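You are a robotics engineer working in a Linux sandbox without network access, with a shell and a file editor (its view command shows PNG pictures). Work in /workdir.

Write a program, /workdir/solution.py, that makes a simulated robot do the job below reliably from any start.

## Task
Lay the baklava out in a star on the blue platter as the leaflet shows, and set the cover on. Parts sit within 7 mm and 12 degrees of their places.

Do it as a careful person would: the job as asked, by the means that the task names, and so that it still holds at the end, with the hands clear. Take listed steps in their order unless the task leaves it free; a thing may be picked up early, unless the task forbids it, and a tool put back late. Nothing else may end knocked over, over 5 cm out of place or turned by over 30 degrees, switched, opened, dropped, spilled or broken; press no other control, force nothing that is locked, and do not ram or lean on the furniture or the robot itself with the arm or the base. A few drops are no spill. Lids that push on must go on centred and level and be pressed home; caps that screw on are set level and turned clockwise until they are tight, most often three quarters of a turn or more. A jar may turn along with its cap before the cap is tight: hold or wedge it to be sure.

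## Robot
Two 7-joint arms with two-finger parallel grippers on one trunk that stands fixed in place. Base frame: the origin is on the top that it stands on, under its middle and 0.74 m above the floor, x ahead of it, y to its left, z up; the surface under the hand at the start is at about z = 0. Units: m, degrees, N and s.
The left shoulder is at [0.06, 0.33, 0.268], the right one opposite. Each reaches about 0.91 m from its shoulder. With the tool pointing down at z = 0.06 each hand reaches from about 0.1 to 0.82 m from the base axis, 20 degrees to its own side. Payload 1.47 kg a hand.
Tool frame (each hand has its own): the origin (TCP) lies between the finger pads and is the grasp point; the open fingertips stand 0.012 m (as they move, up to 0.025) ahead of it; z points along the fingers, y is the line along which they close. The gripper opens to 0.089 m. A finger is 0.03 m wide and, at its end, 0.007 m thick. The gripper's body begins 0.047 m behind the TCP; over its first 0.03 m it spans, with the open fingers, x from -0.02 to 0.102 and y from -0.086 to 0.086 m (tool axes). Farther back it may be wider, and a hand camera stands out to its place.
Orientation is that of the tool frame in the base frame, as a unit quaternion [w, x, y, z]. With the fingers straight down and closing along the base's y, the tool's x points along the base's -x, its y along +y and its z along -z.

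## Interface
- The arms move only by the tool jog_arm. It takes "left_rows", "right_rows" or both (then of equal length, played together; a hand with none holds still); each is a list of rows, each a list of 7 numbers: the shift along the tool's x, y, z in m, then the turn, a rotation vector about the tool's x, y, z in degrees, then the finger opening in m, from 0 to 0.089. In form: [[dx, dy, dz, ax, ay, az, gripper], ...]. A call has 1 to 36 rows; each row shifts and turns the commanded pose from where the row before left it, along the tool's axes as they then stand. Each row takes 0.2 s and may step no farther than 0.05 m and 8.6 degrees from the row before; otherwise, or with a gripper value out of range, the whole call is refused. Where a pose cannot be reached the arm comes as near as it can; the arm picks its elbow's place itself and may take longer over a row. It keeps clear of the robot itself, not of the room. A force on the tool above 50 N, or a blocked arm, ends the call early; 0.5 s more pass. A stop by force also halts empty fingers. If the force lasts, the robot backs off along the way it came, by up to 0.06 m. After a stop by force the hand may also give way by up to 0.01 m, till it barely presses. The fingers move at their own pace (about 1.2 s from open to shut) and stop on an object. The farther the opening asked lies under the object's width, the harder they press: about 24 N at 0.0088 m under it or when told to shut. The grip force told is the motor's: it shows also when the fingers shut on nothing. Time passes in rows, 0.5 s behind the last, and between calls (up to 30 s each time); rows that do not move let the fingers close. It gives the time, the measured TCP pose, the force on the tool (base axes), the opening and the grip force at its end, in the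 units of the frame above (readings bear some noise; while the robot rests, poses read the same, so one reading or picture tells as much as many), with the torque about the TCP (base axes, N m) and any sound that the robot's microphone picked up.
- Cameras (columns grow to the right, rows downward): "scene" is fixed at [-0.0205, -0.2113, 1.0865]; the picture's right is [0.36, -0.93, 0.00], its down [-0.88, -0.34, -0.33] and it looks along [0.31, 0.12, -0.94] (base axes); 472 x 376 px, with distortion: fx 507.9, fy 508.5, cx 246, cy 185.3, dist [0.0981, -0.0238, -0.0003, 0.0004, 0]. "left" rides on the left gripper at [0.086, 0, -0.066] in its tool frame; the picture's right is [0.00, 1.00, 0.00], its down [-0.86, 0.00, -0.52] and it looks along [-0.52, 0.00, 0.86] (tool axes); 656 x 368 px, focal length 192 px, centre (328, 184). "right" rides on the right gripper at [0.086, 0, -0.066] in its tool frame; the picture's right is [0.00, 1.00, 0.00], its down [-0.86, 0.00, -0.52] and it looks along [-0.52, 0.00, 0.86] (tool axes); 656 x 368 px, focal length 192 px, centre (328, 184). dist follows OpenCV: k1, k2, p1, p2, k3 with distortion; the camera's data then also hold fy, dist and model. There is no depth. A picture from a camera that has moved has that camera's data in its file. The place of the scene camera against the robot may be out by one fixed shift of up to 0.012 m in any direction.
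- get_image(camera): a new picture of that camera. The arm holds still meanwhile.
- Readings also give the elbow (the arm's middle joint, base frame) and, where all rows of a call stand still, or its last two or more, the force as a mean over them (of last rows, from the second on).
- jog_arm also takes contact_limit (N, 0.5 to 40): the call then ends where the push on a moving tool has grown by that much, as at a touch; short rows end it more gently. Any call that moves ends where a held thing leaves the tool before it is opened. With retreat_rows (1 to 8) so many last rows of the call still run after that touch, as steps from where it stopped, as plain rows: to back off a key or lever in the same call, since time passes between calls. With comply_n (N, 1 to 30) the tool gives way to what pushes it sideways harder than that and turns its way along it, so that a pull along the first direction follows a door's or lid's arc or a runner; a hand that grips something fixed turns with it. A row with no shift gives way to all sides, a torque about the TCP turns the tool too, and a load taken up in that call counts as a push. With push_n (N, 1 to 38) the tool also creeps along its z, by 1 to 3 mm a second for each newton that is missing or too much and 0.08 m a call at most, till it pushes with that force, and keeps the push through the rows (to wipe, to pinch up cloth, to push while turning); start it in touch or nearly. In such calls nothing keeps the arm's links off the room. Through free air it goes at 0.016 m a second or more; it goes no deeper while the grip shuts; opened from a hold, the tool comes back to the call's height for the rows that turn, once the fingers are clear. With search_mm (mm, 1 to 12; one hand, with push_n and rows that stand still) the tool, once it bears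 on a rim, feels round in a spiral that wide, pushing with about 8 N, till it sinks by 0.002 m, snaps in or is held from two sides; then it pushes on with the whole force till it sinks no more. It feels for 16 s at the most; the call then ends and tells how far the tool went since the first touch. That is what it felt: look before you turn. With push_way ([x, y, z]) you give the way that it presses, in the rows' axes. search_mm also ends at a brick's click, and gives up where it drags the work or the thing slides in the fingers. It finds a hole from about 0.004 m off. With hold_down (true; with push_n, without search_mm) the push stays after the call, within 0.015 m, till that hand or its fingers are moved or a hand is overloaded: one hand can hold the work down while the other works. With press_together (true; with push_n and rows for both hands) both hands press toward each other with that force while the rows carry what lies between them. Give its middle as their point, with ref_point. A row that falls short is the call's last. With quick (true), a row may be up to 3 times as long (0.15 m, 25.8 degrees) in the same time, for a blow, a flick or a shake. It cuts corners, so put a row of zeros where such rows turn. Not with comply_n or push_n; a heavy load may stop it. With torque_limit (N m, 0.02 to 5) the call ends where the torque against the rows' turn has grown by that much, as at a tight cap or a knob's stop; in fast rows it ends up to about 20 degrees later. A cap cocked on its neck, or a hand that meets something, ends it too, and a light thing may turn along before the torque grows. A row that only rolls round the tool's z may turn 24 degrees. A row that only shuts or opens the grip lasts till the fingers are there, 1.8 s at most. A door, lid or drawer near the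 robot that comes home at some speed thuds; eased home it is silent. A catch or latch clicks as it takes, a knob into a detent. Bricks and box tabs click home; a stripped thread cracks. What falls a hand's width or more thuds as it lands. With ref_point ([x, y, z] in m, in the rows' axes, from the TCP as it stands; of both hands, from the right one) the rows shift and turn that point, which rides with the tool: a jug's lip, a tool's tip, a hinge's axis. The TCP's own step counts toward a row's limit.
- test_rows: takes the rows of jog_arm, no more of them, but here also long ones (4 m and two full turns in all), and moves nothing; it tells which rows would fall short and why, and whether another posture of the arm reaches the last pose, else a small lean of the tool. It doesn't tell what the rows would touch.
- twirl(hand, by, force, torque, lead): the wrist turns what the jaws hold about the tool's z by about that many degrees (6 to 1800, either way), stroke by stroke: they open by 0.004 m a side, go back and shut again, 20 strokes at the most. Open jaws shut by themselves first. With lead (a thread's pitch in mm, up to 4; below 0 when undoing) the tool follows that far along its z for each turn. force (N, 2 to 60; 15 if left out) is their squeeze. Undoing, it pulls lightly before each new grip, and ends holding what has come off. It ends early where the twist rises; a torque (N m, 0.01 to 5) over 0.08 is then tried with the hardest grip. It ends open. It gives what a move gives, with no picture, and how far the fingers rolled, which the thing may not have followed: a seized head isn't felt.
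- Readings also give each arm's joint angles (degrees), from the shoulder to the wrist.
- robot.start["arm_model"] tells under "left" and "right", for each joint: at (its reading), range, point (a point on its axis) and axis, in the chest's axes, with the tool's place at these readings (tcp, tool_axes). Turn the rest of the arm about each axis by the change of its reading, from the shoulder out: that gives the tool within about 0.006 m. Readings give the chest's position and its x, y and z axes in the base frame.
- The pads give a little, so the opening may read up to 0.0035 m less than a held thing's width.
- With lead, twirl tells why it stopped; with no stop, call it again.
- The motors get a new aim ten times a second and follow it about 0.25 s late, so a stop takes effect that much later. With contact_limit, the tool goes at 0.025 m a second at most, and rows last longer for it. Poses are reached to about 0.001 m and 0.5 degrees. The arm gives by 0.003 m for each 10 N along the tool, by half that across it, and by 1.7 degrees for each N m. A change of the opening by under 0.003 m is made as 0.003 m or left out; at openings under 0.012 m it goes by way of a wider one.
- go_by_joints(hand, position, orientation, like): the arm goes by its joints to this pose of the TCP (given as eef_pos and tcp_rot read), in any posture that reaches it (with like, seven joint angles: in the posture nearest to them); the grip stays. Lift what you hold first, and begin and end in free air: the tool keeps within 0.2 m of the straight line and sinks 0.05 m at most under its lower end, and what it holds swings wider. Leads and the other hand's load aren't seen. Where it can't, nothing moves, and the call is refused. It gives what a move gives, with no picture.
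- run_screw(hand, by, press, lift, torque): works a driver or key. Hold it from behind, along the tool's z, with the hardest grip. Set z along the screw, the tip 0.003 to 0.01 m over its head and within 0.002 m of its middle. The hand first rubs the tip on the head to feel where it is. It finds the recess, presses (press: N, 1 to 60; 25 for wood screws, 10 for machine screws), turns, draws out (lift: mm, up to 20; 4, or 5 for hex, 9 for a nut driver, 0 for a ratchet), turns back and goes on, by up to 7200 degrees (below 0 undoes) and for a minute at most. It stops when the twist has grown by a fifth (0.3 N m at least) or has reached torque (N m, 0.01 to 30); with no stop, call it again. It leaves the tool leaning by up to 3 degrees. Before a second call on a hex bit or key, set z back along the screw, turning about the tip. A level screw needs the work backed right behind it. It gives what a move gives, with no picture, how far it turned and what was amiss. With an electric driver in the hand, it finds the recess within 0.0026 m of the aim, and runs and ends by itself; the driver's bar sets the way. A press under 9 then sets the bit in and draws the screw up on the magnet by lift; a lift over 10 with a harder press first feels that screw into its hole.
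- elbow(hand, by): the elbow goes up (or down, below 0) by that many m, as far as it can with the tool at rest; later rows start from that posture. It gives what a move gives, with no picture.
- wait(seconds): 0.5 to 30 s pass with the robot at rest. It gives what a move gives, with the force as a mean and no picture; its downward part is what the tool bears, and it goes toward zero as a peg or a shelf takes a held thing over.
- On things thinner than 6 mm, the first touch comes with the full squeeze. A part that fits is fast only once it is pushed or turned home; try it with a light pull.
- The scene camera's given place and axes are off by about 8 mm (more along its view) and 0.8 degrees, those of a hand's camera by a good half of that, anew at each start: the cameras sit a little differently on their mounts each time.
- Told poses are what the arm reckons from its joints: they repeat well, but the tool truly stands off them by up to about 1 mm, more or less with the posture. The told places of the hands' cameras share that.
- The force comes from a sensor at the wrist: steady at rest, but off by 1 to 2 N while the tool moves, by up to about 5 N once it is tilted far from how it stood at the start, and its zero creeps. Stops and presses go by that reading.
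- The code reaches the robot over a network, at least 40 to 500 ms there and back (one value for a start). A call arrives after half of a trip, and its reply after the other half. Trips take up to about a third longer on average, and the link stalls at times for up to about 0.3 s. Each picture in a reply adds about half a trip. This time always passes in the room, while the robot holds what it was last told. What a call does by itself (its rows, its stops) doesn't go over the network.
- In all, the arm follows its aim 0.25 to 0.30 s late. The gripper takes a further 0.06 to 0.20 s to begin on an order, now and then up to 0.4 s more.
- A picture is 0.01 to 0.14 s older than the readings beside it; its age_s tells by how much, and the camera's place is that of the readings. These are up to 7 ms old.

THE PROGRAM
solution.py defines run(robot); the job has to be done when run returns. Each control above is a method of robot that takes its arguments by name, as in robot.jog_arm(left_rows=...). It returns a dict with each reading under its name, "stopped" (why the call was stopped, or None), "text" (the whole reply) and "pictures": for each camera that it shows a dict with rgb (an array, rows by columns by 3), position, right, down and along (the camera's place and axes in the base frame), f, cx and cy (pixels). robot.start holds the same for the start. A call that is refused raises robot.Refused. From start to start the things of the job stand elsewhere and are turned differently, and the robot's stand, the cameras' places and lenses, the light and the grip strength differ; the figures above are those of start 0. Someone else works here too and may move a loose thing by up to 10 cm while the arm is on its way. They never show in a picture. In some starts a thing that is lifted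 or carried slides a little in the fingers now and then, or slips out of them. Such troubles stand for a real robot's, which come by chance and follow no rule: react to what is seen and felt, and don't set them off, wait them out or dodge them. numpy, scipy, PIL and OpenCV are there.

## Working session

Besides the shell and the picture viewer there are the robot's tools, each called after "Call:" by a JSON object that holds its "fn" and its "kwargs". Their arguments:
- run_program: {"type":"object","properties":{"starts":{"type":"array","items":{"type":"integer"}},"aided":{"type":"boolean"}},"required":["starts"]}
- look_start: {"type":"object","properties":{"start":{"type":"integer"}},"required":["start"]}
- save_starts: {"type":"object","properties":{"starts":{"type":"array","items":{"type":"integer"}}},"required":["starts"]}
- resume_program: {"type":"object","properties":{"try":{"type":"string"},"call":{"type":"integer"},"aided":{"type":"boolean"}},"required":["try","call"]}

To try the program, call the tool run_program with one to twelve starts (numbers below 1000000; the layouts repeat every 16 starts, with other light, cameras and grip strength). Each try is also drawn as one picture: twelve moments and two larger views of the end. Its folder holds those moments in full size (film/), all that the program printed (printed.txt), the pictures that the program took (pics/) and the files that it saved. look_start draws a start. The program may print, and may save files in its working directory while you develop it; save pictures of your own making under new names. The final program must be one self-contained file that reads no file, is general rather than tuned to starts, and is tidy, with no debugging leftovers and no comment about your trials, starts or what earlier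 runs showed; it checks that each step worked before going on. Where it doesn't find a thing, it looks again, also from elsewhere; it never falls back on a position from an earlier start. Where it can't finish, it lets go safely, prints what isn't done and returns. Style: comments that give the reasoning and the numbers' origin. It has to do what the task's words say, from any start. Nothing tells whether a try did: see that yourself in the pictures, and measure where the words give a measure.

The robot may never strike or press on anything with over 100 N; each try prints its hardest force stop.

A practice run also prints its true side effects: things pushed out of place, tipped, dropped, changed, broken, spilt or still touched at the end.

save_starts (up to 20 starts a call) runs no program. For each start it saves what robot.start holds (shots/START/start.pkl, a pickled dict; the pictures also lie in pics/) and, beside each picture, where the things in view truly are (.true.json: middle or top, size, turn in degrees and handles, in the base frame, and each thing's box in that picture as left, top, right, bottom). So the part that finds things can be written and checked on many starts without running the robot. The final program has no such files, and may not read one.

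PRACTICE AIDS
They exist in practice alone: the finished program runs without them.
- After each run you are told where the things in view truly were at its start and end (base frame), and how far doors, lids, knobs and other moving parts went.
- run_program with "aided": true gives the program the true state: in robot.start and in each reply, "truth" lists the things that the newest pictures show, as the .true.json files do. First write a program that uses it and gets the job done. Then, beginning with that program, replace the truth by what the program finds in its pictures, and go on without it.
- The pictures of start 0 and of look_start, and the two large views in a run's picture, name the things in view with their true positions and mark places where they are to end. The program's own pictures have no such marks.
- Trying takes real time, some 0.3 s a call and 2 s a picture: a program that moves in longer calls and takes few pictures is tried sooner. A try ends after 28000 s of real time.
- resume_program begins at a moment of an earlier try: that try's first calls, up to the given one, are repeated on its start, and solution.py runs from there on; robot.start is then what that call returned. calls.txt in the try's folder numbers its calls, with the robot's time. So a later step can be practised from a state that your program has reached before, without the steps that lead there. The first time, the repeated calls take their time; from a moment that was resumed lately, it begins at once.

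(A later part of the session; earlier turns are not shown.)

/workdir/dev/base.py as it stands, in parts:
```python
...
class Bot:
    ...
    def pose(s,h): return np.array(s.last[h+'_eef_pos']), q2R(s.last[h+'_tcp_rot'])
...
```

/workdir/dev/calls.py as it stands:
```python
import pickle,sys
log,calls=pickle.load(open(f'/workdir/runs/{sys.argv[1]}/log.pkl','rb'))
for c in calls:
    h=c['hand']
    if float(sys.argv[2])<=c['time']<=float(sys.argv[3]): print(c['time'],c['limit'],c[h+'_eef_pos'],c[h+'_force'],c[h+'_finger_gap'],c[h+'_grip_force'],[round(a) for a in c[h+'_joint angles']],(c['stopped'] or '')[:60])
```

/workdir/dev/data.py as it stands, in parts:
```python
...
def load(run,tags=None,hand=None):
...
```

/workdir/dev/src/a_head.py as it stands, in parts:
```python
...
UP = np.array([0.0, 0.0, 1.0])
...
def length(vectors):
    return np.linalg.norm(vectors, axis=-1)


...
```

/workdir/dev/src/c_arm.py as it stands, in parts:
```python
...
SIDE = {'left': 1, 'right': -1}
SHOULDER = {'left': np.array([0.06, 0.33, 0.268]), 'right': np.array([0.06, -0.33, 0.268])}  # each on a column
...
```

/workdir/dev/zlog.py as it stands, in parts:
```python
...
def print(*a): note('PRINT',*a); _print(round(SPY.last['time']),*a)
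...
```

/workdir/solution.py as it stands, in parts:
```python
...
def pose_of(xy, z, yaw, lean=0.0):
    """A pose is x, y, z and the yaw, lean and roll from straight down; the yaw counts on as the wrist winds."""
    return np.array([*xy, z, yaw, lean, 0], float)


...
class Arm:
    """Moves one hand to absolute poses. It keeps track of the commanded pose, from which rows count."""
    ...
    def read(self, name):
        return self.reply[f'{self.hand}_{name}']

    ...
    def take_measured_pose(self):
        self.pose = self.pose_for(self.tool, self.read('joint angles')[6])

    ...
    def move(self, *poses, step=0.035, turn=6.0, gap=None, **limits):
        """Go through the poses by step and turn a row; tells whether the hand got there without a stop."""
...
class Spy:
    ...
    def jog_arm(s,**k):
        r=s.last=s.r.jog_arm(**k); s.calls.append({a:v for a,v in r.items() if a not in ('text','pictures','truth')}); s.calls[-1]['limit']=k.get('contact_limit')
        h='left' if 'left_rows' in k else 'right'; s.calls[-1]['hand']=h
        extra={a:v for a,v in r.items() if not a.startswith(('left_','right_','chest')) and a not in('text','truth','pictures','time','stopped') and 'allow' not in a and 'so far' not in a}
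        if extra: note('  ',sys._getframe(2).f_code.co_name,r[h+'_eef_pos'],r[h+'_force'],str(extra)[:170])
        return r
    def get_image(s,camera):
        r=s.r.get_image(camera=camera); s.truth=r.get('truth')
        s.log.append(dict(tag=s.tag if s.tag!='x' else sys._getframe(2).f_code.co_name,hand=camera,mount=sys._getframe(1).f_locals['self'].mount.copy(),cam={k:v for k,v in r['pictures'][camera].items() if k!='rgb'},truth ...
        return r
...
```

```bash
cd /workdir/dev; cat > t21.py <<'E'
from tl import *
for r in ('015_start0','015_start5'):
    calls=pickle.load(open(f'/workdir/runs/{r}/log.pkl','rb'))[1]
    print(r)
    for c in calls:
        h=c['hand']
        if c['limit'] in (2,3,4) or c['time']<60:
            R=Rot.from_quat(c[h+'_tcp_rot'],scalar_first=True).as_matrix(); w=np.array(c[h+'_eef_pos'])-0.247*R[:,2]-SHOULDER[h]; st=length(w); w/=st
            e=c[h+'_elbow']-SHOULDER[h]; s=np.cross(UP,w); s/=length(s)
            print(int(c['time']),h[0],np.round(c[h+'_eef_pos'][:2],2),round(st,3),round(np.degrees(np.arctan2(e@s,e@np.cross(w,s)))),[round(a) for a in c[h+'_joint angles']])
import glob
for f in sorted(glob.glob('/workdir/shots/*/start.pkl'),key=lambda f:int(f.split('/')[-2])):
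    s=pickle.load(open(f,'rb')); print(f.split('/')[-2],*[(np.round(s[h+'_eef_pos'],2).tolist(),[round(a) for a in s[h+'_joint angles']]) for h in SIDE])
E
python t21.py; grep -n "" /workdir/runs/015_start12/calls.txt | sed -n 1,50p | cut -c1-100
```

```text
015_start0
1 l [0.38 0.2 ] 0.429 8 [38, -27, -14, 134, -6, 73, -152]
2 r [ 0.38 -0.15] 0.441 -24 [79, -30, -41, 131, -20, 74, -132]
7 r [ 0.36 -0.56] 0.437 -35 [30, -37, -56, 132, -31, 73, -80]
10 l [ 0.31 -0.1 ] 0.525 1 [51, 8, 9, 114, -1, 58, -104]
14 l [ 0.31 -0.1 ] 0.525 1 [55, 7, 5, 115, -1, 58, 0]
19 l [ 0.31 -0.1 ] 0.525 0 [59, 8, 1, 114, 0, 58, 105]
21 l [ 0.3  -0.15] 0.569 -1 [65, 16, -2, 103, 1, 61, 104]
25 l [ 0.3  -0.15] 0.568 3 [54, 16, 11, 104, -3, 61, 2]
30 l [ 0.3  -0.15] 0.568 7 [44, 17, 21, 103, -7, 61, -100]
37 l [0.3  0.18] 0.344 -3 [28, -37, 4, 152, 3, 64, -108]
42 l [0.3  0.18] 0.344 -18 [5, -40, 24, 151, 17, 67, -15]
46 l [0.3  0.18] 0.344 -37 [-18, -50, 42, 150, 33, 75, 74]
56 l [0.28 0.09] 0.334 -10 [13, -16, 37, 156, 16, 38, -45]
57 l [0.28 0.08] 0.331 -8 [12, -12, 39, 157, 14, 33, -43]
59 l [0.27 0.09] 0.329 -6 [11, -10, 40, 158, 12, 31, -42]
63 l [0.28 0.09] 0.327 -2 [9, -3, 41, 158, 5, 24, -36]
80 l [ 0.32 -0.2 ] 0.592 26 [35, 43, 35, 96, -30, 50, -11]
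95 l [0.21 0.07] 0.295 -7 [21, -10, 43, 164, 16, 24, 28]
112 l [ 0.25 -0.15] 0.52 21 [33, 32, 37, 116, -28, 41, 114]
129 l [0.26 0.16] 0.261 -7 [18, -15, 27, 171, 18, 24, -54]
146 l [ 0.33 -0.11] 0.519 16 [31, 29, 29, 116, -22, 40, -79]
164 l [0.19 0.15] 0.222 -12 [30, -26, 34, 177, 32, 28, 12]
181 l [ 0.28 -0.11] 0.492 17 [28, 27, 35, 123, -25, 37, 48]
197 l [0.25 0.24] 0.257 -7 [6, -19, 22, 171, 14, 38, -6]
215 l [ 0.36 -0.15] 0.573 18 [30, 38, 29, 103, -10, 45, 89]
230 l [0.19 0.23] 0.248 -11 [6, -23, 33, 172, 22, 50, -4]
249 l [ 0.27 -0.2 ] 0.653 31 [47, 55, 38, 74, -36, 82, -4]
264 l [0.34 0.1 ] 0.367 4 [-5, 6, 44, 150, -10, 26, -34]
280 l [ 0.38 -0.12] 0.549 25 [19, 37, 39, 108, -32, 46, -17]
295 l [0.33 0.17] 0.311 -4 [-9, -6, 41, 161, 10, 23, 2]
314 l [ 0.23 -0.11] 0.472 21 [24, 27, 45, 127, -32, 38, -1]
329 l [0.32 0.25] 0.268 -6 [-6, -13, 27, 169, 16, 24, -76]
348 l [ 0.3  -0.24] 0.616 30 [39, 48, 37, 89, -33, 54, 54]
364 l [0.38 0.26] 0.33 -1 [-15, -2, 27, 158, 2, 24, -10]
382 l [ 0.23 -0.19] 0.55 28 [34, 39, 42, 108, -36, 47, 62]
398 l [0.41 0.11] 0.412 18 [-24, 20, 54, 140, -31, 32, -26]
415 l [ 0.31 -0.07] 0.47 21 [12, 27, 46, 127, -32, 38, 48]
430 l [0.4  0.19] 0.366 5 [-24, 6, 46, 150, -9, 26, -52]
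448 l [ 0.37 -0.2 ] 0.615 37 [26, 52, 45, 88, -42, 57, -70]
549 r [ 0.25 -0.49] 0.254 -44 [12, -54, -62, 168, -55, 60, -63]
570 r [ 0.3  -0.15] 0.305 -11 [63, -22, -30, 162, -18, 38, -39]
015_start5
1 l [0.37 0.14] 0.465 13 [61, -26, -24, 125, -10, 79, -138]
2 r [ 0.38 -0.13] 0.454 -5 [48, -20, -13, 129, -5, 70, -143]
7 r [ 0.36 -0.56] 0.437 -15 [4, -23, -37, 133, -15, 66, -95]
9 l [ 0.31 -0.1 ] 0.525 -1 [69, 7, -10, 115, 2, 58, -106]
13 l [ 0.31 -0.1 ] 0.525 -2 [72, 8, -12, 115, 2, 58, -1]
18 l [ 0.31 -0.1 ] 0.524 -3 [80, 8, -21, 115, 3, 58, 102]
19 l [ 0.35 -0.17] 0.601 -10 [79, 24, -23, 94, 10, 64, 98]
24 l [ 0.35 -0.17] 0.601 -4 [67, 22, -9, 94, 4, 64, -2]
28 l [ 0.35 -0.17] 0.6 4 [52, 22, 9, 94, -4, 64, -103]
35 l [0.35 0.16] 0.384 4 [38, -26, -7, 144, -4, 61, -102]
39 l [0.35 0.16] 0.386 -5 [19, -26, 10, 144, 5, 61, -4]
43 l [0.35 0.16] 0.385 -15 [-1, -29, 28, 144, 15, 63, 92]
53 l [0.29 0.1 ] 0.332 -3 [35, -14, 12, 157, 4, 37, -52]
54 l [0.29 0.1 ] 0.328 -2 [34, -10, 12, 158, 4, 32, -51]
56 l [0.29 0.1 ] 0.326 -2 [34, -8, 13, 158, 3, 30, -51]
58 l [0.29 0.1 ] 0.326 -1 [34, -6, 13, 158, 2, 28, -50]
60 l [0.29 0.1 ] 0.325 -1 [33, -2, 13, 159, 1, 24, -49]
110 l [0.29 0.1 ] 0.325 6 [110, -6, -67, 158, -14, 25, 21]
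126 l [ 0.38 -0.21] 0.628 -33 [88, 51, -39, 85, 36, 57, 13]
140 l [0.22 0.1 ] 0.277 14 [104, -17, -57, 167, -33, 26, 43]
156 l [ 0.37 -0.12] 0.551 -26 [91, 38, -40, 108, 34, 46, -53]
170 l [0.29 0.18] 0.279 17 [87, -19, -62, 166, -37, 28, -36]
186 l [ 0.3  -0.17] 0.558 -25 [98, 38, -38, 106, 32, 46, 17]
201 l [0.3  0.25] 0.251 30 [73, -33, -71, 169, -56, 38, -39]
218 l [ 0.32 -0.13] 0.527 -29 [103, 37, -46, 113, 37, 45, -52]
232 l [0.22 0.18] 0.223 -52 [166, 57, -102, 172, 73, 60, -40]
250 l [ 0.33 -0.21] 0.606 -55 [108, 62, -63, 90, 60, 67, -55]
265 l [0.23 0.26] 0.23 -50 [149, 55, -105, 172, 60, 63, -51]
283 l [ 0.4  -0.17] 0.602 -44 [100, 55, -53, 93, 39, 55, -110]
297 l [0.35 0.09] 0.379 -31 [120, 30, -76, 144, 50, 40, -92]
313 l [ 0.42 -0.12] 0.579 -46 [97, 54, -57, 98, 52, 59, -66]
327 l [0.36 0.17] 0.34 -21 [120, 20, -86, 153, 40, 32, -95]
343 l [ 0.27 -0.13] 0.511 -33 [114, 39, -53, 116, 43, 47, -111]
357 l [0.37 0.25] 0.314 -12 [127, 12, -107, 160, 26, 26, -99]
375 l [ 0.35 -0.25] 0.653 -54 [98, 66, -58, 74, 55, 69, 11]
389 l [0.42 0.09] 0.436 -28 [96, 30, -60, 133, 44, 40, -92]
406 l [ 0.35 -0.08] 0.503 -46 [115, 49, -66, 117, 57, 55, -8]
436 l [ 0.27 -0.13] 0.51 -26 [110, 33, -48, 118, 35, 45, -105]
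451 l [0.27 0.09] 0.319 16 [114, -16, -71, 158, -31, 30, -79]
469 l [0.27 0.09] 0.317 2 [75, -4, -28, 160, -6, 24, 83]
484 l [ 0.27 -0.13] 0.509 -8 [81, 25, -16, 119, 11, 37, 90]
515 l [ 0.28 -0.13] 0.509 3 [58, 23, 6, 120, -4, 38, -80]
530 l [0.27 0.09] 0.319 0 [47, -6, 1, 160, 1, 26, -103]
547 l [0.27 0.09] 0.318 -3 [15, -4, 34, 160, 6, 24, 74]
596 l [ 0.32 -0.13] 0.529 -14 [-94, -29, 153, 114, 19, 42, -39]
610 l [ 0.32 -0.13] 0.529 -14 [-94, -29, 152, 114, 19, 42, -39]
623 l [0.27 0.09] 0.322 3 [-88, 4, 135, 159, -6, 24, -41]
638 l [ 0.27 -0.13] 0.508 -14 [-88, -27, 152, 119, 20, 38, -36]
660 l [ 0.33 -0.21] 0.606 -19 [-95, -42, 153, 93, 23, 51, -36]
708 l [0.43 0.16] 0.403 2 [11, 10, 12, 143, -4, 28, -67]
725 l [ 0.28 -0.22] 0.588 16 [49, 39, 23, 98, -20, 47, -6]
740 l [0.43 0.24] 0.383 1 [7, 6, 6, 147, -2, 26, -80]
757 l [ 0.43 -0.21] 0.65 19 [40, 50, 22, 78, -21, 56, -80]
817 r [ 0.29 -0.57] 0.341 -11 [-3, -15, -47, 155, -18, 37, -103]
838 r [ 0.35 -0.17] 0.34 0 [28, -12, 0, 155, 1, 37, -65]
0 ([0.42, 0.2, 0.28], [38, -20, -16, 128, -6, 72, -155]) ([0.44, -0.15, 0.26], [83, -20, -52, 123, -16, 70, -141])
1 ([0.41, 0.34, 0.3], [-58, -37, 43, 128, 24, 82, 154]) ([0.55, -0.02, 0.26], [8, 24, 31, 84, -12, 76, -140])
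2 ([0.4, 0.23, 0.27], [37, -24, -17, 133, -7, 71, -157]) ([0.37, -0.12, 0.3], [55, -21, -17, 124, -6, 76, -140])
3 ([0.41, 0.37, 0.29], [56, -41, -47, 129, -29, 83, -159]) ([0.46, -0.08, 0.24], [29, 0, 4, 115, 0, 65, -147])
4 ([0.43, 0.17, 0.3], [40, -15, -14, 119, -4, 75, -153]) ([0.42, -0.19, 0.27], [81, -28, -50, 126, -22, 74, -139])
5 ([0.37, 0.14, 0.32], [61, -26, -24, 125, -10, 79, -138]) ([0.45, -0.13, 0.27], [47, -8, -18, 118, -3, 70, -150])
6 ([0.4, 0.22, 0.29], [82, -40, -49, 128, -30, 82, -135]) ([0.38, -0.09, 0.33], [46, -15, -7, 116, -2, 79, -142])
7 ([0.42, 0.2, 0.26], [38, -19, -16, 130, -6, 68, -155]) ([0.38, -0.1, 0.32], [50, -18, -12, 120, -4, 77, -141])
8 ([0.44, 0.46, 0.28], [-28, -15, 7, 124, 2, 72, 159]) ([0.39, -0.05, 0.29], [36, -9, 4, 116, 1, 73, -140])
9 ([0.39, 0.24, 0.31], [68, -37, -40, 128, -23, 83, -143]) ([0.37, -0.13, 0.3], [57, -24, -20, 126, -8, 76, -140])
10 ([0.36, 0.16, 0.33], [62, -29, -24, 125, -12, 82, -138]) ([0.44, -0.14, 0.27], [61, -11, -31, 120, -6, 70, -148])
11 ([0.46, 0.23, 0.29], [75, -22, -52, 120, -18, 75, -151]) ([0.41, -0.21, 0.24], [80, -32, -51, 132, -26, 72, -138])
12 ([0.19, 0.71, 0.33], [-73, -15, 1, 116, 0, 79, 108]) ([0.46, 0.01, 0.27], [30, 10, 11, 99, -2, 72, -138])
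13 ([0.42, 0.19, 0.3], [39, -18, -15, 123, -5, 74, -154]) ([0.38, -0.09, 0.31], [46, -15, -8, 120, -2, 76, -141])
14 ([0.35, 0.3, 0.34], [56, -46, -32, 129, -22, 92, -148]) ([0.46, -0.06, 0.24], [27, 1, 7, 113, 0, 66, -146])
15 ([0.42, 0.19, 0.26], [38, -17, -15, 129, -5, 68, -154]) ([0.37, -0.13, 0.31], [51, -22, -15, 124, -6, 77, -142])
16 ([0.41, 0.21, 0.27], [38, -21, -16, 130, -6, 70, -156]) ([0.37, -0.11, 0.32], [49, -20, -12, 121, -4, 78, -142])
17 ([0.39, 0.26, 0.3], [65, -39, -39, 131, -24, 83, -144]) ([0.39, -0.06, 0.3], [37, -11, 2, 116, 0, 75, -141])
18 ([0.42, 0.2, 0.26], [38, -19, -16, 130, -6, 69, -155]) ([0.43, -0.18, 0.25], [82, -26, -52, 128, -21, 70, -139])
19 ([0.37, 0.27, 0.3], [72, -48, -42, 132, -30, 88, -138]) ([0.46, -0.03, 0.3], [24, 5, 13, 100, -1, 75, -142])
1:1 0.9 s jog_arm
2:2 2.3 s jog_arm
3:3 7.3 s jog_arm
4:4 13.5 s jog_arm
5:5 13.7 s get_image
6:6 18.0 s jog_arm
7:7 18.3 s get_image
8:8 22.6 s jog_arm
9:9 22.8 s get_image
10:10 25.0 s jog_arm
11:11 25.3 s get_image
12:12 29.6 s jog_arm
13:13 29.9 s get_image
14:14 34.3 s jog_arm
15:15 34.5 s get_image
16:16 41.5 s jog_arm
17:17 41.7 s get_image
18:18 46.1 s jog_arm
19:19 46.3 s get_image
20:20 50.6 s jog_arm
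21:21 50.9 s get_image
22:22 53.9 s test_rows
23:23 56.9 s jog_arm
24:24 58.7 s jog_arm
25:25 59.0 s get_image
26:26 60.1 s jog_arm
27:27 61.9 s jog_arm
28:28 65.7 s jog_arm
29:29 66.0 s get_image
30:30 70.3 s jog_arm
31:31 70.5 s get_image
32:32 74.9 s jog_arm
33:33 75.1 s get_image
34:34 82.1 s jog_arm
35:35 82.3 s get_image
36:36 86.6 s jog_arm
37:37 86.9 s get_image
38:38 91.2 s jog_arm
39:39 91.5 s get_image
40:40 94.5 s test_rows
41:41 99.0 s jog_arm
42:42 100.4 s jog_arm
43:43 100.7 s get_image
44:44 102.0 s jog_arm
45:45 104.4 s jog_arm
46:46 106.4 s jog_arm
47:47 107.6 s jog_arm
48:48 108.8 s jog_arm
49:49 110.0 s jog_arm
50:50 111.2 s jog_arm
```

```bash
cd /workdir/dev; cat > x1.py <<'E'

def run(robot):
    arm=Arm(robot,'left')
    def p(t): print(t,round(arm.reply['time'],1),arm.read('eef_pos'),[round(a) for a in arm.read('joint angles')],arm.read('elbow'),arm.reply['stopped'])
    p('start')
    g=pose_of([0.36,0.15],0.25,150); arm.move(g,g); p('moved')
    r=arm.reply=robot.elbow(hand='left',by=0.3); p('elbow'); print(r['text'][:300])
    j=arm.read('joint angles')
    r=arm.reply=robot.go_by_joints(hand='left',position=arm.read('eef_pos'),orientation=arm.read('tcp_rot'),like=[31,-25,0,135,0,70,0]); p('joints'); print(r['text'][:600])
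    arm.take_measured_pose(); print(arm.pose)
    g=pose_of([0.3,0.3],0.1,220); arm.move(g,g); p('moved')
    g=pose_of([0.3,0.3],0.1,60); arm.move(g,g); p('moved')
    r=arm.reply=robot.elbow(hand='left',by=0.3); p('elbow')
    g=pose_of([0.3,-0.1],0.1,220); arm.move(g,g); p('moved')
    r=arm.reply=robot.elbow(hand='left',by=0.3); p('elbow')
    try: r=arm.reply=robot.elbow(hand='left',by=0.3); p('elbow')
    except robot.Refused as e: print(e)
    g=pose_of([0.3,-0.1],0.1,220); arm.move(g,g); p('moved')
E
cat src/[a-c]*.py x1.py > ../solution.py
```

```text
(no output)
```

Call:
{"fn": "resume_program", "kwargs": {"try": "015_start12", "call": 21, "aided": true}}

```text
start 12: the program ran to its end; ended at 82 s after 10 calls; force stops 0; side effects: none; picture: runs/016_start12/film.png
truly, at the start (base frame, m): six-sided platter middle [0.345, 0.032, 0.009], turned -87.0 degrees; pistachio baklava middle [0.173, 0.417, 0.017], turned -55.0 degrees; pistachio baklava middle [0.179, 0.339, 0.017], turned -55.0 degrees; pistachio baklava middle [0.186, 0.26, 0.017], turned -55.0 degrees; pistachio baklava middle [0.241, 0.423, 0.017], turned -55.0 degrees; pistachio baklava middle [0.247, 0.344, 0.017], turned -55.0 degrees; pistachio baklava middle [0.254, 0.265, 0.017], turned -55.0 degrees; walnut baklava middle [0.308, 0.428, 0.017], turned -55.0 degrees; chocolate baklava middle [0.376, 0.434, 0.017], turned -55.0 degrees; walnut baklava middle [0.315, 0.35, 0.017], turned -55.0 degrees; chocolate baklava middle [0.383, 0.355, 0.017], turned -55.0 degrees; walnut baklava middle [0.321, 0.271, 0.017], turned -55.0 degrees; chocolate baklava middle [0.389, 0.277, 0.017], turned -55.0 degrees; platter cover middle [0.289, -0.3, 0.042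], turned 1.0 degrees; leaflet middle [0.606, 0.106, 0.133], turned -86.0 degrees; mill crank middle [0.251, 0.949, 0.022], turned -96.0 degrees
truly, at the end (base frame, m): six-sided platter middle [0.345, 0.032, 0.009], turned -87.0 degrees; pistachio baklava middle [0.173, 0.417, 0.017], turned -55.0 degrees; pistachio baklava middle [0.179, 0.339, 0.017], turned -55.0 degrees; pistachio baklava middle [0.186, 0.26, 0.017], turned -55.0 degrees; pistachio baklava middle [0.241, 0.423, 0.017], turned -55.0 degrees; pistachio baklava middle [0.247, 0.344, 0.017], turned -55.0 degrees; pistachio baklava middle [0.254, 0.265, 0.017], turned -55.0 degrees; walnut baklava middle [0.308, 0.428, 0.017], turned -55.0 degrees; chocolate baklava middle [0.376, 0.434, 0.017], turned -55.0 degrees; walnut baklava middle [0.315, 0.35, 0.017], turned -55.0 degrees; chocolate baklava middle [0.383, 0.355, 0.017], turned -55.0 degrees; walnut baklava middle [0.321, 0.271, 0.017], turned -55.0 degrees; chocolate baklava middle [0.389, 0.277, 0.017], turned -55.0 degrees; platter cover middle [0.289, -0.3, 0.042], turned 1.0 degrees; pin disc middle [0.325, -0.78, 0.006], turned 25.0 degrees; bag of almonds middle [0.593, -0.426, 0.095], turned -102.0 degrees
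start 50.9 [0.3447, 0.362, 0.2113] [-103, 84, 127, 146, -56, 105, -49] [0.0381, 0.6212, 0.3278] None
moved 54.4 [0.36, 0.1496, 0.2496] [-82, 44, 128, 134, -34, 79, 32] [0.1259, 0.5042, 0.5001] None
elbow 56.3 [0.3597, 0.1497, 0.2493] [-138, 24, 171, 137, -4, 68, 5] [0.0111, 0.3849, 0.556] None
time: 56.3
left_eef_pos: [0.3597, 0.1497, 0.2493]
left_tcp_rot: [-0.002, 0.965, -0.261, -0.001]
left_force: [0.1, 0.4, 0.0]
left_wrist_torque: [-0.05, 0.01, 0.01]
left_finger_gap: 0.0888
left_grip_force: 0.0
left_joint angles: [-138.5, 24.3, 171.0, 136.6, -4.2, 67.7, 4.6]
left_elbow: [0.0111, 0.3849
joints 61.0 [0.3594, 0.1494, 0.2489] [33, -24, -1, 137, -1, 67, 1] [0.0002, 0.37, 0.557] None
time: 61.0
left_eef_pos: [0.3594, 0.1494, 0.2489]
left_tcp_rot: [-0.002, 0.965, -0.262, -0.001]
left_force: [-0.1, 0.2, 0.0]
left_wrist_torque: [-0.03, -0.03, 0.01]
left_finger_gap: 0.0888
left_grip_force: 0.1
left_joint angles: [32.8, -24.1, -1.4, 136.8, -0.8, 67.4, 1.4]
left_elbow: [0.0002, 0.37, 0.557]
right_eef_pos: [0.3604, -0.5603, 0.2403]
right_tcp_rot: [0.0, 0.819, 0.574, -0.001]
right_force: [0.1, 0.0, -0.1]
right_wrist_torque: [0.0, 0.02, 0.01]
right_finger_gap: 0.0888
right_grip_force: 0.1
right_joint angles: [-10.7, -19.8, -24.1, 133.1, -8.8, 65.3, -99.9]
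right_elbow: [0.0029, -0.3
[ 3.59400000e-01  1.49400000e-01  2.48900000e-01  1.49620710e+02
 -1.70648585e-01 -1.91164010e-01]
moved 64.4 [0.3001, 0.2999, 0.1002] [8, -36, -1, 172, 0, 45, 48] [-0.071, 0.3482, 0.535] None
moved 70.7 [0.3001, 0.3002, 0.1004] [37, -42, -36, 170, -30, 50, -91] [-0.0531, 0.4539, 0.514] None
elbow 72.1 [0.2998, 0.3003, 0.1002] [22, -38, -19, 171, -16, 46, -102] [-0.0619, 0.399, 0.5311] None
moved 78.5 [0.3001, -0.0997, 0.1007] [36, 16, 26, 122, -10, 45, 108] [0.147, 0.2381, 0.5369] None
elbow 79.5 [0.3001, -0.0994, 0.1007] [36, 16, 26, 122, -10, 45, 108] [0.1471, 0.2392, 0.5379] None
elbow 80.6 [0.3001, -0.0995, 0.1007] [36, 16, 26, 122, -10, 45, 108] [0.1471, 0.2392, 0.5379] None
moved 81.8 [0.3001, -0.0995, 0.1007] [36, 16, 26, 122, -10, 45, 108] [0.1471, 0.2392, 0.5379] None
```

```bash
cd /workdir/dev; python calls.py 015_start5 545 600 | cut -c1-130; python calls.py 015_start5 58 111 | cut -c1-130; python - <<'E'
import json,glob,numpy as np
for s in range(16):
    T={}
    for f in glob.glob(f'/workdir/shots/{s}/**/*.true.json',recursive=True):
        d=json.load(open(f)); d=d if isinstance(d,list) else d.get('things',d)
        for t in d:
            if not any(k in t['name'] for k in('baklava','platter')): T[t['name']]=t
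    print(s,[(n[:12],[round(c,2) for c in t['centre'][:2]],round(t['foot_top_z'][1],2),round(max(t['size'][:2]),2)) for n,t in T.items()])
E
```

```text
546.0 2.5 [0.2718, 0.0926, 0.0515] [-0.4, 0.2, 0.3] 0.0467 0.0 [17, -9, 33, 160, 10, 28, 71] 
547.8 3 [0.272, 0.0929, 0.0349] [-0.1, 0.3, -0.1] 0.0467 0.1 [15, -4, 34, 160, 6, 24, 74] 
548.8 None [0.272, 0.093, 0.0348] [0.0, 0.3, 0.2] 0.0436 0.0 [15, -4, 34, 160, 6, 24, 74] 
550.0 None [0.2719, 0.093, 0.0347] [-0.2, 0.5, 0.2] 0.0396 0.1 [15, -4, 34, 160, 6, 24, 74] 
551.0 None [0.2719, 0.093, 0.0347] [-0.5, 0.0, 0.0] 0.0369 0.1 [15, -4, 34, 160, 6, 24, 74] 
552.0 None [0.272, 0.0929, 0.0348] [-0.3, 0.4, 0.6] 0.034 2.7 [15, -4, 34, 160, 6, 24, 74] 
553.9 None [0.2718, 0.0926, 0.0885] [-0.2, 0.2, 0.0] 0.0328 0.0 [19, -17, 31, 158, 14, 37, 68] 
554.4 None [0.2717, 0.0923, 0.0957] [0.1, 0.2, 0.4] 0.0328 0.0 [19, -18, 31, 158, 15, 39, 67] stopped in row 1 (left hand): the he
555.8 None [0.271, 0.093, 0.1501] [-0.4, 0.2, 0.0] 0.0328 0.0 [21, -27, 28, 154, 16, 52, 66] 
558.2 None [0.3499, -0.1687, 0.1894] [-0.3, 0.6, -0.3] 0.0888 0.1 [30, 27, 37, 94, -18, 66, 116] 
562.4 None [0.3492, -0.1689, 0.1905] [-0.1, 0.4, -0.1] 0.0888 0.1 [17, 33, 55, 93, -29, 69, 18] 
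566.5 None [0.3495, -0.1687, 0.1906] [-0.3, 0.0, 0.0] 0.0888 0.0 [8, 45, 72, 92, -44, 76, -78] 
572.8 None [0.3253, 0.1741, 0.2097] [-0.1, 0.0, 0.1] 0.0888 0.1 [-82, 59, 127, 146, -44, 82, -64] 
576.9 None [0.3258, 0.1738, 0.2099] [-0.2, 0.3, -0.2] 0.0888 0.1 [-103, 41, 140, 147, -27, 69, 24] 
581.0 None [0.3261, 0.1735, 0.2104] [-0.4, -0.1, 0.1] 0.0888 0.0 [-120, 35, 154, 148, -16, 65, 120] 
591.1 None [0.3187, -0.1313, 0.0902] [-0.2, 0.6, -0.1] 0.0464 0.1 [-93, -24, 152, 113, 15, 47, -36] 
592.3 None [0.3185, -0.1313, 0.0732] [-0.4, 0.4, -0.2] 0.0464 0.1 [-93, -26, 152, 114, 16, 44, -37] 
593.5 None [0.318, -0.1305, 0.0628] [-0.8, 0.1, -0.2] 0.0464 0.0 [-93, -27, 152, 114, 17, 43, -38] 
595.7 2.5 [0.3186, -0.1314, 0.0543] [-0.2, 0.5, 0.0] 0.0464 0.1 [-94, -28, 153, 114, 18, 42, -39] 
596.7 3 [0.3186, -0.1314, 0.0488] [-0.3, 0.1, 0.1] 0.0464 0.1 [-94, -29, 153, 114, 19, 42, -39] 
597.7 None [0.3186, -0.1314, 0.0489] [-0.1, 0.1, 0.0] 0.0436 0.1 [-94, -29, 153, 114, 19, 42, -39] 
598.7 None [0.3186, -0.1314, 0.0488] [-0.3, 0.0, 0.3] 0.0396 0.1 [-94, -29, 153, 114, 19, 42, -39] 
599.7 None [0.3186, -0.1314, 0.0488] [-0.2, 0.1, 0.0] 0.0364 0.1 [-94, -29, 153, 114, 19, 42, -39] 
58.3 2.5 [0.2855, 0.0972, 0.05] [-0.1, 0.3, 0.3] 0.0467 0.1 [34, -6, 13, 158, 2, 28, -50] 
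60.1 3 [0.2858, 0.0972, 0.033] [0.3, 0.4, 0.2] 0.0467 0.0 [33, -2, 13, 159, 1, 24, -49] 
61.1 None [0.2858, 0.0972, 0.0329] [0.5, 0.2, -0.1] 0.0428 0.1 [33, -2, 13, 159, 1, 24, -49] 
62.1 None [0.2858, 0.0972, 0.0329] [0.4, 0.6, 0.1] 0.04 0.0 [33, -2, 13, 159, 1, 24, -49] 
63.1 None [0.2858, 0.0972, 0.0329] [0.1, 0.4, 0.3] 0.036 0.1 [33, -2, 13, 159, 1, 24, -49] 
64.8 None [0.2858, 0.0972, 0.0331] [0.3, 0.6, 0.3] 0.0324 17.5 [33, -2, 13, 159, 1, 24, -49] 
65.4 None [0.2852, 0.0974, 0.0438] [-0.1, -0.1, -0.1] 0.034 2.1 [34, -5, 13, 159, 2, 26, -50] stopped in row 2 (left hand): the he
67.7 None [0.2852, 0.0974, 0.0866] [0.1, 0.1, 0.2] 0.0332 0.0 [34, -14, 12, 157, 5, 36, -53] 
69.3 None [0.2854, 0.0977, 0.1504] [0.4, 0.3, -0.2] 0.0332 0.0 [35, -23, 11, 153, 5, 50, -53] 
72.5 None [0.3505, -0.1686, 0.1898] [0.1, 0.5, 0.0] 0.0884 0.1 [44, 24, 19, 94, -8, 64, -100] 
76.6 None [0.3508, -0.1685, 0.1897] [-0.3, 0.4, 0.0] 0.0884 0.1 [55, 22, 6, 94, -2, 64, 1] 
80.7 None [0.3509, -0.1685, 0.1899] [-0.1, 0.2, 0.1] 0.0884 0.0 [68, 22, -10, 94, 4, 64, 102] 
87.5 None [0.3258, 0.1732, 0.2104] [-0.3, 0.1, 0.2] 0.0884 0.1 [54, -34, -21, 148, -13, 64, 116] 
91.6 None [0.3261, 0.1734, 0.2098] [-0.1, 0.4, 0.1] 0.0884 0.0 [77, -41, -40, 147, -27, 69, 24] 
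95.8 None [0.3264, 0.1735, 0.2103] [-0.1, 0.2, -0.2] 0.0884 0.1 [98, -59, -53, 145, -44, 82, -65] 
103.6 None [0.2859, 0.0964, 0.0903] [0.0, 0.3, -0.3] 0.0467 0.0 [97, -22, -54, 156, -27, 41, 32] 
104.8 None [0.2859, 0.0961, 0.07] [0.2, -0.2, 0.1] 0.0467 0.2 [99, -17, -57, 157, -25, 35, 30] 
106.0 None [0.2856, 0.0968, 0.0594] [-0.1, 0.0, 0.2] 0.0467 0.0 [101, -14, -59, 157, -23, 32, 28] 
108.2 2.5 [0.2863, 0.097, 0.0512] [0.0, 0.3, 0.2] 0.0467 0.1 [104, -12, -62, 158, -22, 30, 28] 
110.0 3 [0.2864, 0.097, 0.0343] [0.0, 0.3, 0.2] 0.0467 0.0 [110, -6, -67, 158, -14, 25, 21] 
111.0 None [0.2864, 0.097, 0.0342] [-0.1, 0.1, 0.0] 0.0436 0.0 [110, -6, -67, 158, -14, 25, 21] 
0 [('leaflet', [0.59, -0.1], 0.27, 0.42), ('tea tin', [0.59, 0.29], 0.12, 0.08)]
1 [('leaflet', [0.59, 0.03], 0.27, 0.42), ('tea tin', [0.59, 0.4], 0.12, 0.08)]
2 [('tea tin', [0.59, 0.29], 0.12, 0.08)]
3 [('leaflet', [0.58, 0.01], 0.27, 0.42), ('tea tin', [0.59, 0.4], 0.12, 0.08)]
4 [('leaflet', [0.58, -0.1], 0.27, 0.42), ('tea tin', [0.59, 0.29], 0.12, 0.08)]
5 [('leaflet', [0.6, -0.17], 0.27, 0.42)]
6 [('tea tin', [0.59, 0.29], 0.12, 0.08)]
7 [('tea tin', [0.59, 0.29], 0.12, 0.08)]
8 [('tea tin', [0.59, 0.4], 0.12, 0.08), ('leaflet', [0.59, -0.06], 0.27, 0.42)]
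9 [('tea tin', [0.59, 0.29], 0.12, 0.08), ('leaflet', [0.6, -0.18], 0.27, 0.42)]
10 [('leaflet', [0.59, -0.17], 0.27, 0.42)]
11 [('tea tin', [0.59, 0.29], 0.12, 0.08), ('leaflet', [0.6, -0.09], 0.27, 0.42)]
12 [('leaflet', [0.61, 0.11], 0.27, 0.42), ('mill crank', [0.25, 0.95], 0.04, 0.11)]
13 [('tea tin', [0.59, 0.29], 0.12, 0.08), ('leaflet', [0.59, -0.26], 0.27, 0.42)]
14 [('leaflet', [0.62, -0.19], 0.27, 0.42)]
15 [('tea tin', [0.59, 0.29], 0.12, 0.08)]
```

```bash
cd /workdir/dev; cat > t22.py <<'E'
import pickle,glob,sys
for f in sorted(glob.glob('/workdir/runs/'+(sys.argv[1] if len(sys.argv)>1 else '')+'*/log.pkl')):
    d=pickle.load(open(f,'rb'))
    if not isinstance(d,tuple) or len(d)<2: continue
    calls=d[1]; out=[]
    for a,b,c in zip(calls,calls[1:],calls[2:]):
        if 'hand' not in b: continue
        h=b['hand']
        if a[h+'_grip_force']<0.6 and b[h+'_grip_force']>0.6 and h=='left': out.append(f"{b[h+'_grip_force']}"+(f"!({b['time']} {a[h+'_finger_gap']}>{b[h+'_finger_gap']} dt {b['time']-a['time']:.1f} next {c[h+'_grip_force']})" if b[h+'_grip_force']>6 else ''))
    print(f.split('/')[-2],' '.join(out))
E
python t22.py; sed -n 1,14p /workdir/runs/015_start5/notes.txt | cut -c1-300
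```

```text
008_start0 
008_start12 
011_start1 
011_start10 
011_start14 
011_start2 
011_start3 
011_start4 
011_start5 
011_start8 
013_start11 
013_start13 
013_start15 
013_start17 
013_start18 
013_start6 
013_start7 
013_start9 
014_start15 
014_start16 
014_start17 
014_start6 
014_start9 
015_start0 0.9 2.3 2.0 2.3 2.2 2.7 2.5 2.5 2.8 2.0 2.5 2.8
015_start12 2.0 2.1 3.0 2.5 2.3 3.3 1.9 2.1 2.4 2.9 0.9 2.2 2.0
015_start5 17.5!(64.8 0.036>0.0324 dt 1.7 next 2.1) 2.5 2.5 2.2 2.4 2.1 2.5 2.1 2.4 2.6 2.5 2.4 2.7 2.4 2.7 2.6 2.5 9.9!(713.2 0.0369>0.0344 dt 1.8 next 2.4) 2.2
28 seek -> platter -[ 0.3503 -0.169   0.    ] 33.6/0.0 [-3.5 -1.7 -6.3 -0.6 -0.3 -0.2]
28 add_survey -> #3 at [ 0.3502 -0.1681  0.19  ] 0 odd [] doubtful [array([0.2855, 0.0943])] []
43 seek -> tray -[0.3254 0.1729 0.    ] 86.0/0.0 [-3.5 -1.7 -6.3 -0.6 -0.3 -0.2]
43 add_survey -> #6 at [0.3498 0.1614 0.2105] 12 odd [] doubtful [] []
43 pick #9 left pist[0.2859 0.0961 0.0165] 115.6/0.0 cost 0.07 sink 0.020 [86.  0.  0.] to [ 0.377 -0.21   0.037 93.636  0.     0.   ]
65    go [0.2852, 0.0974, 0.0438] [-0.1, -0.1, -0.1] {'stopped in row 2 (left hand)': 'the held thing left the tool; the commanded pose is now the measured one'}
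68 PRINT Looking again: the load slipped out of the fingers.
81 seek -> platter -[ 0.35   -0.1691  0.    ] 33.5/0.0 [-3.4 -1.5 -6.4 -0.6 -0.4 -0.1]
81 add_survey -> #10 at [ 0.3505 -0.1686  0.1898] 0 odd [] doubtful [] []
96 seek -> tray -[0.3266 0.1734 0.    ] 85.6/0.0 [-3.4 -1.5 -6.4 -0.6 -0.4 -0.1]
96 add_survey -> #13 at [0.3258 0.1732 0.2104] 12 odd [] doubtful [] []
96 pick #16 left pist[0.2854 0.096  0.0165] 115.7/0.0 cost 0.07 sink 0.020 [146.   0.   0.] to [  0.377  -0.21    0.037 153.503   0.      0.   ]
116 pick -> (0.034, 2.0)
126    place [0.3781, -0.21, 0.0368] [0.1, 0.3, -0.4] {'stopped in row 7 (left hand)': "the force on the tool changed by as much as was asked; the commanded pose now lies on the row's line, as far along as the tool got"}
```

```bash
cd /workdir/dev; python calls.py 015_start5 705 720 | cut -c1-130; sed -n 50,54p /workdir/runs/015_start12/calls.txt; cat > x1.py <<'E'

def run(robot):
    arm=Arm(robot,'left'); t=robot.start['time']
    def g(gap,n=1):
        nonlocal t
        r=robot.jog_arm(left_rows=[[0,0,0,0,0,0,gap]]*n); dt=r['time']-t; t=r['time']
        return f"{r['left_finger_gap']*1e3:.1f}/{r['left_grip_force']}/{dt:.1f}"
    for n in (1,2):
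        print(n,[(g(0.0328,n),g(0.0364,n))[0] for i in range(30)])
    print(g(0,10),g(0,10),g(0.045))
    r=robot.get_image(camera='left')
    print([(t['size'],t.keys()) for t in r['truth'] if length(np.array(t['centre'][:2])-arm.pose[:2])<0.02])
E
cat src/[a-c]*.py x1.py > ../solution.py
```

```text
706.5 2.5 [0.4272, 0.1646, 0.0499] [-0.5, 0.3, 0.1] 0.0476 0.0 [11, 7, 13, 143, -3, 30, -68] 
708.3 3 [0.4272, 0.1642, 0.0328] [-0.3, 0.4, 0.1] 0.0476 0.0 [11, 10, 12, 143, -4, 28, -67] 
709.3 None [0.4271, 0.1643, 0.0334] [-0.1, 0.5, 0.0] 0.0436 0.1 [11, 10, 12, 143, -4, 28, -67] 
710.3 None [0.4271, 0.1643, 0.0334] [-0.1, 0.2, 0.1] 0.0408 0.1 [11, 10, 12, 143, -4, 28, -67] 
711.4 None [0.427, 0.1643, 0.0333] [0.0, 0.3, 0.1] 0.0369 0.0 [11, 10, 12, 143, -4, 28, -67] 
713.2 None [0.4271, 0.1643, 0.0334] [-0.2, 0.6, 0.3] 0.0344 9.9 [11, 10, 12, 143, -4, 28, -67] 
715.0 None [0.4265, 0.1648, 0.0857] [-0.1, 0.7, -0.3] 0.0344 2.4 [11, 1, 14, 142, 0, 37, -70] 
719.2 None [0.2812, -0.2155, 0.0856] [-0.6, 0.1, -0.6] 0.0344 2.0 [47, 34, 25, 97, -17, 52, -8] 
50 111.2 s jog_arm
51 113.2 s jog_arm
52 117.0 s jog_arm
53 117.2 s get_image
54 118.5 s jog_arm
```

Call:
{"fn": "resume_program", "kwargs": {"try": "015_start12", "call": 49, "aided": true}}

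```text
start 12: the program ran to its end; ended at 281 s after 124 calls; force stops 0; side effects: none; picture: runs/017_start12/film.png
truly, at the start (base frame, m): six-sided platter middle [0.345, 0.032, 0.009], turned -87.0 degrees; pistachio baklava middle [0.173, 0.417, 0.017], turned -55.0 degrees; pistachio baklava middle [0.179, 0.339, 0.017], turned -55.0 degrees; pistachio baklava middle [0.186, 0.26, 0.017], turned -55.0 degrees; pistachio baklava middle [0.241, 0.423, 0.017], turned -55.0 degrees; pistachio baklava middle [0.247, 0.344, 0.017], turned -55.0 degrees; pistachio baklava middle [0.254, 0.265, 0.017], turned -55.0 degrees; walnut baklava middle [0.308, 0.428, 0.017], turned -55.0 degrees; chocolate baklava middle [0.376, 0.434, 0.017], turned -55.0 degrees; walnut baklava middle [0.315, 0.35, 0.017], turned -55.0 degrees; chocolate baklava middle [0.383, 0.355, 0.017], turned -55.0 degrees; walnut baklava middle [0.321, 0.271, 0.017], turned -55.0 degrees; chocolate baklava middle [0.389, 0.277, 0.017], turned -55.0 degrees; platter cover middle [0.289, -0.3, 0.042], turned 1.0 degrees; leaflet middle [0.606, 0.106, 0.133], turned -86.0 degrees; mill crank middle [0.251, 0.949, 0.022], turned -96.0 degrees
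truly, at the end (base frame, m): six-sided platter middle [0.345, 0.032, 0.009], turned -87.0 degrees; pistachio baklava middle [0.173, 0.417, 0.017], turned -55.0 degrees; pistachio baklava middle [0.179, 0.339, 0.017], turned -55.0 degrees; pistachio baklava middle [0.186, 0.26, 0.017], turned -55.0 degrees; pistachio baklava middle [0.241, 0.423, 0.017], turned -55.0 degrees; pistachio baklava middle [0.247, 0.344, 0.017], turned -55.0 degrees; pistachio baklava middle [0.253, 0.266, 0.017], turned -55.0 degrees; walnut baklava middle [0.308, 0.428, 0.017], turned -55.0 degrees; chocolate baklava middle [0.376, 0.434, 0.017], turned -55.0 degrees; walnut baklava middle [0.315, 0.35, 0.017], turned -55.0 degrees; chocolate baklava middle [0.383, 0.355, 0.017], turned -55.0 degrees; walnut baklava middle [0.321, 0.271, 0.017], turned -55.0 degrees; chocolate baklava middle [0.389, 0.277, 0.017], turned -55.0 degrees; platter cover middle [0.289, -0.3, 0.042], turned 1.0 degrees; baklava tray middle [0.281, 0.347, 0.006], turned -85.0 degrees; pin disc middle [0.325, -0.78, 0.006], turned 25.0 degrees
1 ['34.0/1.4/1.6', '34.0/2.0/1.2', '34.0/2.8/1.3', '34.0/2.1/1.2', '34.0/2.6/1.6', '34.0/2.5/1.6', '34.0/2.2/1.5', '34.0/2.6/1.5', '34.0/2.0/1.6', '34.0/2.2/1.5', '34.0/2.9/1.6', '34.0/1.9/1.5', '34.0/2.2/1.5', '34.0/2.4/1.5', '34.0/2.1/1.5', '34.0/1.8/1.5', '34.0/2.2/1.6', '34.0/2.7/1.5', '34.0/2.4/1.5', '34.0/2.0/1.6', '34.0/1.9/1.6', '34.0/2.7/1.5', '34.0/2.1/1.6', '34.0/2.0/1.6', '34.0/2.2/1.6', '34.0/2.1/1.6', '34.0/2.5/1.3', '34.0/2.1/1.2', '34.0/2.6/1.6', '34.0/1.9/1.6']
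2 ['34.0/2.5/1.2', '34.0/2.2/1.2', '34.0/2.6/1.1', '34.0/2.4/1.2', '34.0/2.6/1.1', '34.0/1.9/1.1', '34.0/2.8/1.3', '34.0/1.8/1.5', '34.0/2.2/1.1', '34.0/2.6/1.2', '34.0/2.2/1.2', '34.0/2.4/1.2', '34.0/2.2/1.2', '34.0/2.5/1.2', '34.0/2.6/1.4', '34.0/2.0/1.4', '34.0/1.6/1.4', '34.0/2.5/1.1', '34.0/2.4/1.2', '34.0/2.6/1.2', '34.0/2.3/1.2', '34.0/2.0/1.2', '34.0/2.2/1.2', '34.0/1.9/1.2', '34.0/2.2/1.2', '34.0/2.3/1.3', '34.0/2.2/1.2', '34.0/2.3/1.2', '34.0/2.0/1.2', '34.0/2.4/1.1']
30.4/22.9/3.1 30.4/22.8/2.8 45.6/0.2/1.4
[([0.066, 0.039, 0.026], dict_keys(['name', 'centre', 'size', 'yaw', 'tilt', 'foot_top_z']))]
```

```bash
cd /workdir/dev; cat > x1.py <<'E'

def run(robot):
    arm=Arm(robot,'left'); t=robot.start['time']; s=1
    def g(gap,n=1,dz=0):
        nonlocal t
        r=robot.jog_arm(left_rows=[[0,0,dz,0,0,0,gap]]*n); dt=r['time']-t; t=r['time']
        return f"{r['left_finger_gap']*1e3:.1f}/{r['left_grip_force']}/{dt:.1f}"
    print([(g(0.0328,1,-0.0003),g(0.0364,1,0.0003),g(0.0364))[0] for i in range(25)])
    print([(g(0.047),g(0.0328,1,-0.0003),g(0.0328,1),g(0.0364,1,0.0003))[1:3] for i in range(10)])
    print(g(0,10),g(0,10),g(0.045),g(0.0364),g(0.0328,2),g(0.0328,2))
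E
cat src/[a-c]*.py x1.py > ../solution.py
```

```text
(no output)
```

Call:
{"fn": "resume_program", "kwargs": {"try": "015_start12", "call": 49, "aided": true}}

```text
start 12: the program ran to its end; ended at 273 s after 121 calls; force stops 0; side effects: star pistachio is still touched; picture: runs/018_start12/film.png
truly, at the start (base frame, m): six-sided platter middle [0.345, 0.032, 0.009], turned -87.0 degrees; pistachio baklava middle [0.173, 0.417, 0.017], turned -55.0 degrees; pistachio baklava middle [0.179, 0.339, 0.017], turned -55.0 degrees; pistachio baklava middle [0.186, 0.26, 0.017], turned -55.0 degrees; pistachio baklava middle [0.241, 0.423, 0.017], turned -55.0 degrees; pistachio baklava middle [0.247, 0.344, 0.017], turned -55.0 degrees; pistachio baklava middle [0.254, 0.265, 0.017], turned -55.0 degrees; walnut baklava middle [0.308, 0.428, 0.017], turned -55.0 degrees; chocolate baklava middle [0.376, 0.434, 0.017], turned -55.0 degrees; walnut baklava middle [0.315, 0.35, 0.017], turned -55.0 degrees; chocolate baklava middle [0.383, 0.355, 0.017], turned -55.0 degrees; walnut baklava middle [0.321, 0.271, 0.017], turned -55.0 degrees; chocolate baklava middle [0.389, 0.277, 0.017], turned -55.0 degrees; platter cover middle [0.289, -0.3, 0.042], turned 1.0 degrees; leaflet middle [0.606, 0.106, 0.133], turned -86.0 degrees; mill crank middle [0.251, 0.949, 0.022], turned -96.0 degrees
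truly, at the end (base frame, m): six-sided platter middle [0.345, 0.032, 0.009], turned -87.0 degrees; pistachio baklava middle [0.173, 0.417, 0.017], turned -55.0 degrees; pistachio baklava middle [0.179, 0.339, 0.017], turned -55.0 degrees; pistachio baklava middle [0.186, 0.26, 0.017], turned -55.0 degrees; pistachio baklava middle [0.241, 0.423, 0.017], turned -55.0 degrees; pistachio baklava middle [0.247, 0.344, 0.017], turned -55.0 degrees; pistachio baklava middle [0.253, 0.265, 0.017], turned -55.0 degrees; walnut baklava middle [0.308, 0.428, 0.017], turned -55.0 degrees; chocolate baklava middle [0.376, 0.434, 0.017], turned -55.0 degrees; walnut baklava middle [0.315, 0.35, 0.017], turned -55.0 degrees; chocolate baklava middle [0.383, 0.355, 0.017], turned -55.0 degrees; walnut baklava middle [0.321, 0.271, 0.017], turned -55.0 degrees; chocolate baklava middle [0.389, 0.277, 0.017], turned -55.0 degrees; platter cover middle [0.289, -0.3, 0.042], turned 1.0 degrees; baklava tray middle [0.281, 0.347, 0.006], turned -85.0 degrees; pin disc middle [0.325, -0.78, 0.006], turned 25.0 degrees
['34.0/1.5/1.6', '34.0/2.0/1.2', '34.0/2.3/1.2', '34.0/2.7/1.2', '34.0/2.8/1.6', '34.0/2.2/1.2', '34.0/2.3/1.2', '34.0/2.3/1.6', '34.0/2.4/1.5', '34.0/2.0/1.6', '34.0/2.4/1.6', '34.0/2.4/1.5', '34.0/2.2/1.6', '34.0/2.0/1.5', '34.0/1.8/1.6', '34.0/2.5/1.5', '34.0/2.0/1.6', '34.0/2.3/1.5', '34.0/2.0/1.7', '34.0/1.9/1.5', '34.0/2.5/1.5', '34.0/2.0/1.6', '34.0/2.1/1.5', '34.0/1.8/1.6', '34.0/2.2/1.6']
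[('34.0/2.3/1.4', '34.0/2.5/1.0'), ('34.0/2.5/1.4', '34.0/2.8/1.0'), ('34.0/2.5/1.4', '34.0/2.6/1.0'), ('34.0/2.2/1.4', '34.0/2.7/1.0'), ('34.0/2.5/1.4', '34.0/2.5/1.0'), ('34.0/2.4/1.4', '34.0/2.2/1.0'), ('34.0/2.4/1.1', '34.0/2.4/1.0'), ('34.0/2.2/1.2', '34.0/2.0/1.0'), ('34.0/2.3/1.4', '34.0/2.4/0.9'), ('34.0/2.4/1.3', '34.0/2.3/1.0')]
30.4/22.7/3.2 30.4/23.3/2.8 44.4/0.0/1.4 36.4/0.0/1.4 32.8/0.1/1.1 32.8/0.7/1.2
```

```bash
cd /workdir/dev; grep -n " 6[0-9]\.[0-9] s" /workdir/runs/015_start5/calls.txt; cat > x1.py <<'E'

def run(robot):
    arm=Arm(robot,'left'); t=robot.start['time']; s=1
    def g(gap,n=2,dz=0):
        nonlocal t
        r=robot.jog_arm(left_rows=[[0,0,dz,0,0,0,gap]]*n); dt=r['time']-t; t=r['time']
        return (round(r['left_finger_gap']*1e3,1),r['left_grip_force'],round(dt,1))
    out=[]
    for i in range(80):
        out.append([g(0.0328),g(0.0399),g(0.0363)])
    print([(i,o) for i,o in enumerate(out) if max(x[1] for x in o)>3.3 or max(x[2] for x in o)>1.35])
    def probe(): g(0.0363); g(0.0328); return np.mean([g(0.0328,1)[1] for i in range(8)]).round(2)
    print(probe())
    for gap in (0.0315,0.031,0.030,0.029,0.028,0.027,0.026):
        g(0.0363); print(gap,g(gap),probe())
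E
cat src/[a-c]*.py x1.py > ../solution.py
```

```text
28:28 60.1 s jog_arm
29:29 61.1 s jog_arm
30:30 62.1 s jog_arm
31:31 63.1 s jog_arm
32:32 64.8 s jog_arm
33:33 65.4 s jog_arm
34:34 67.7 s jog_arm
35:35 69.3 s jog_arm
```

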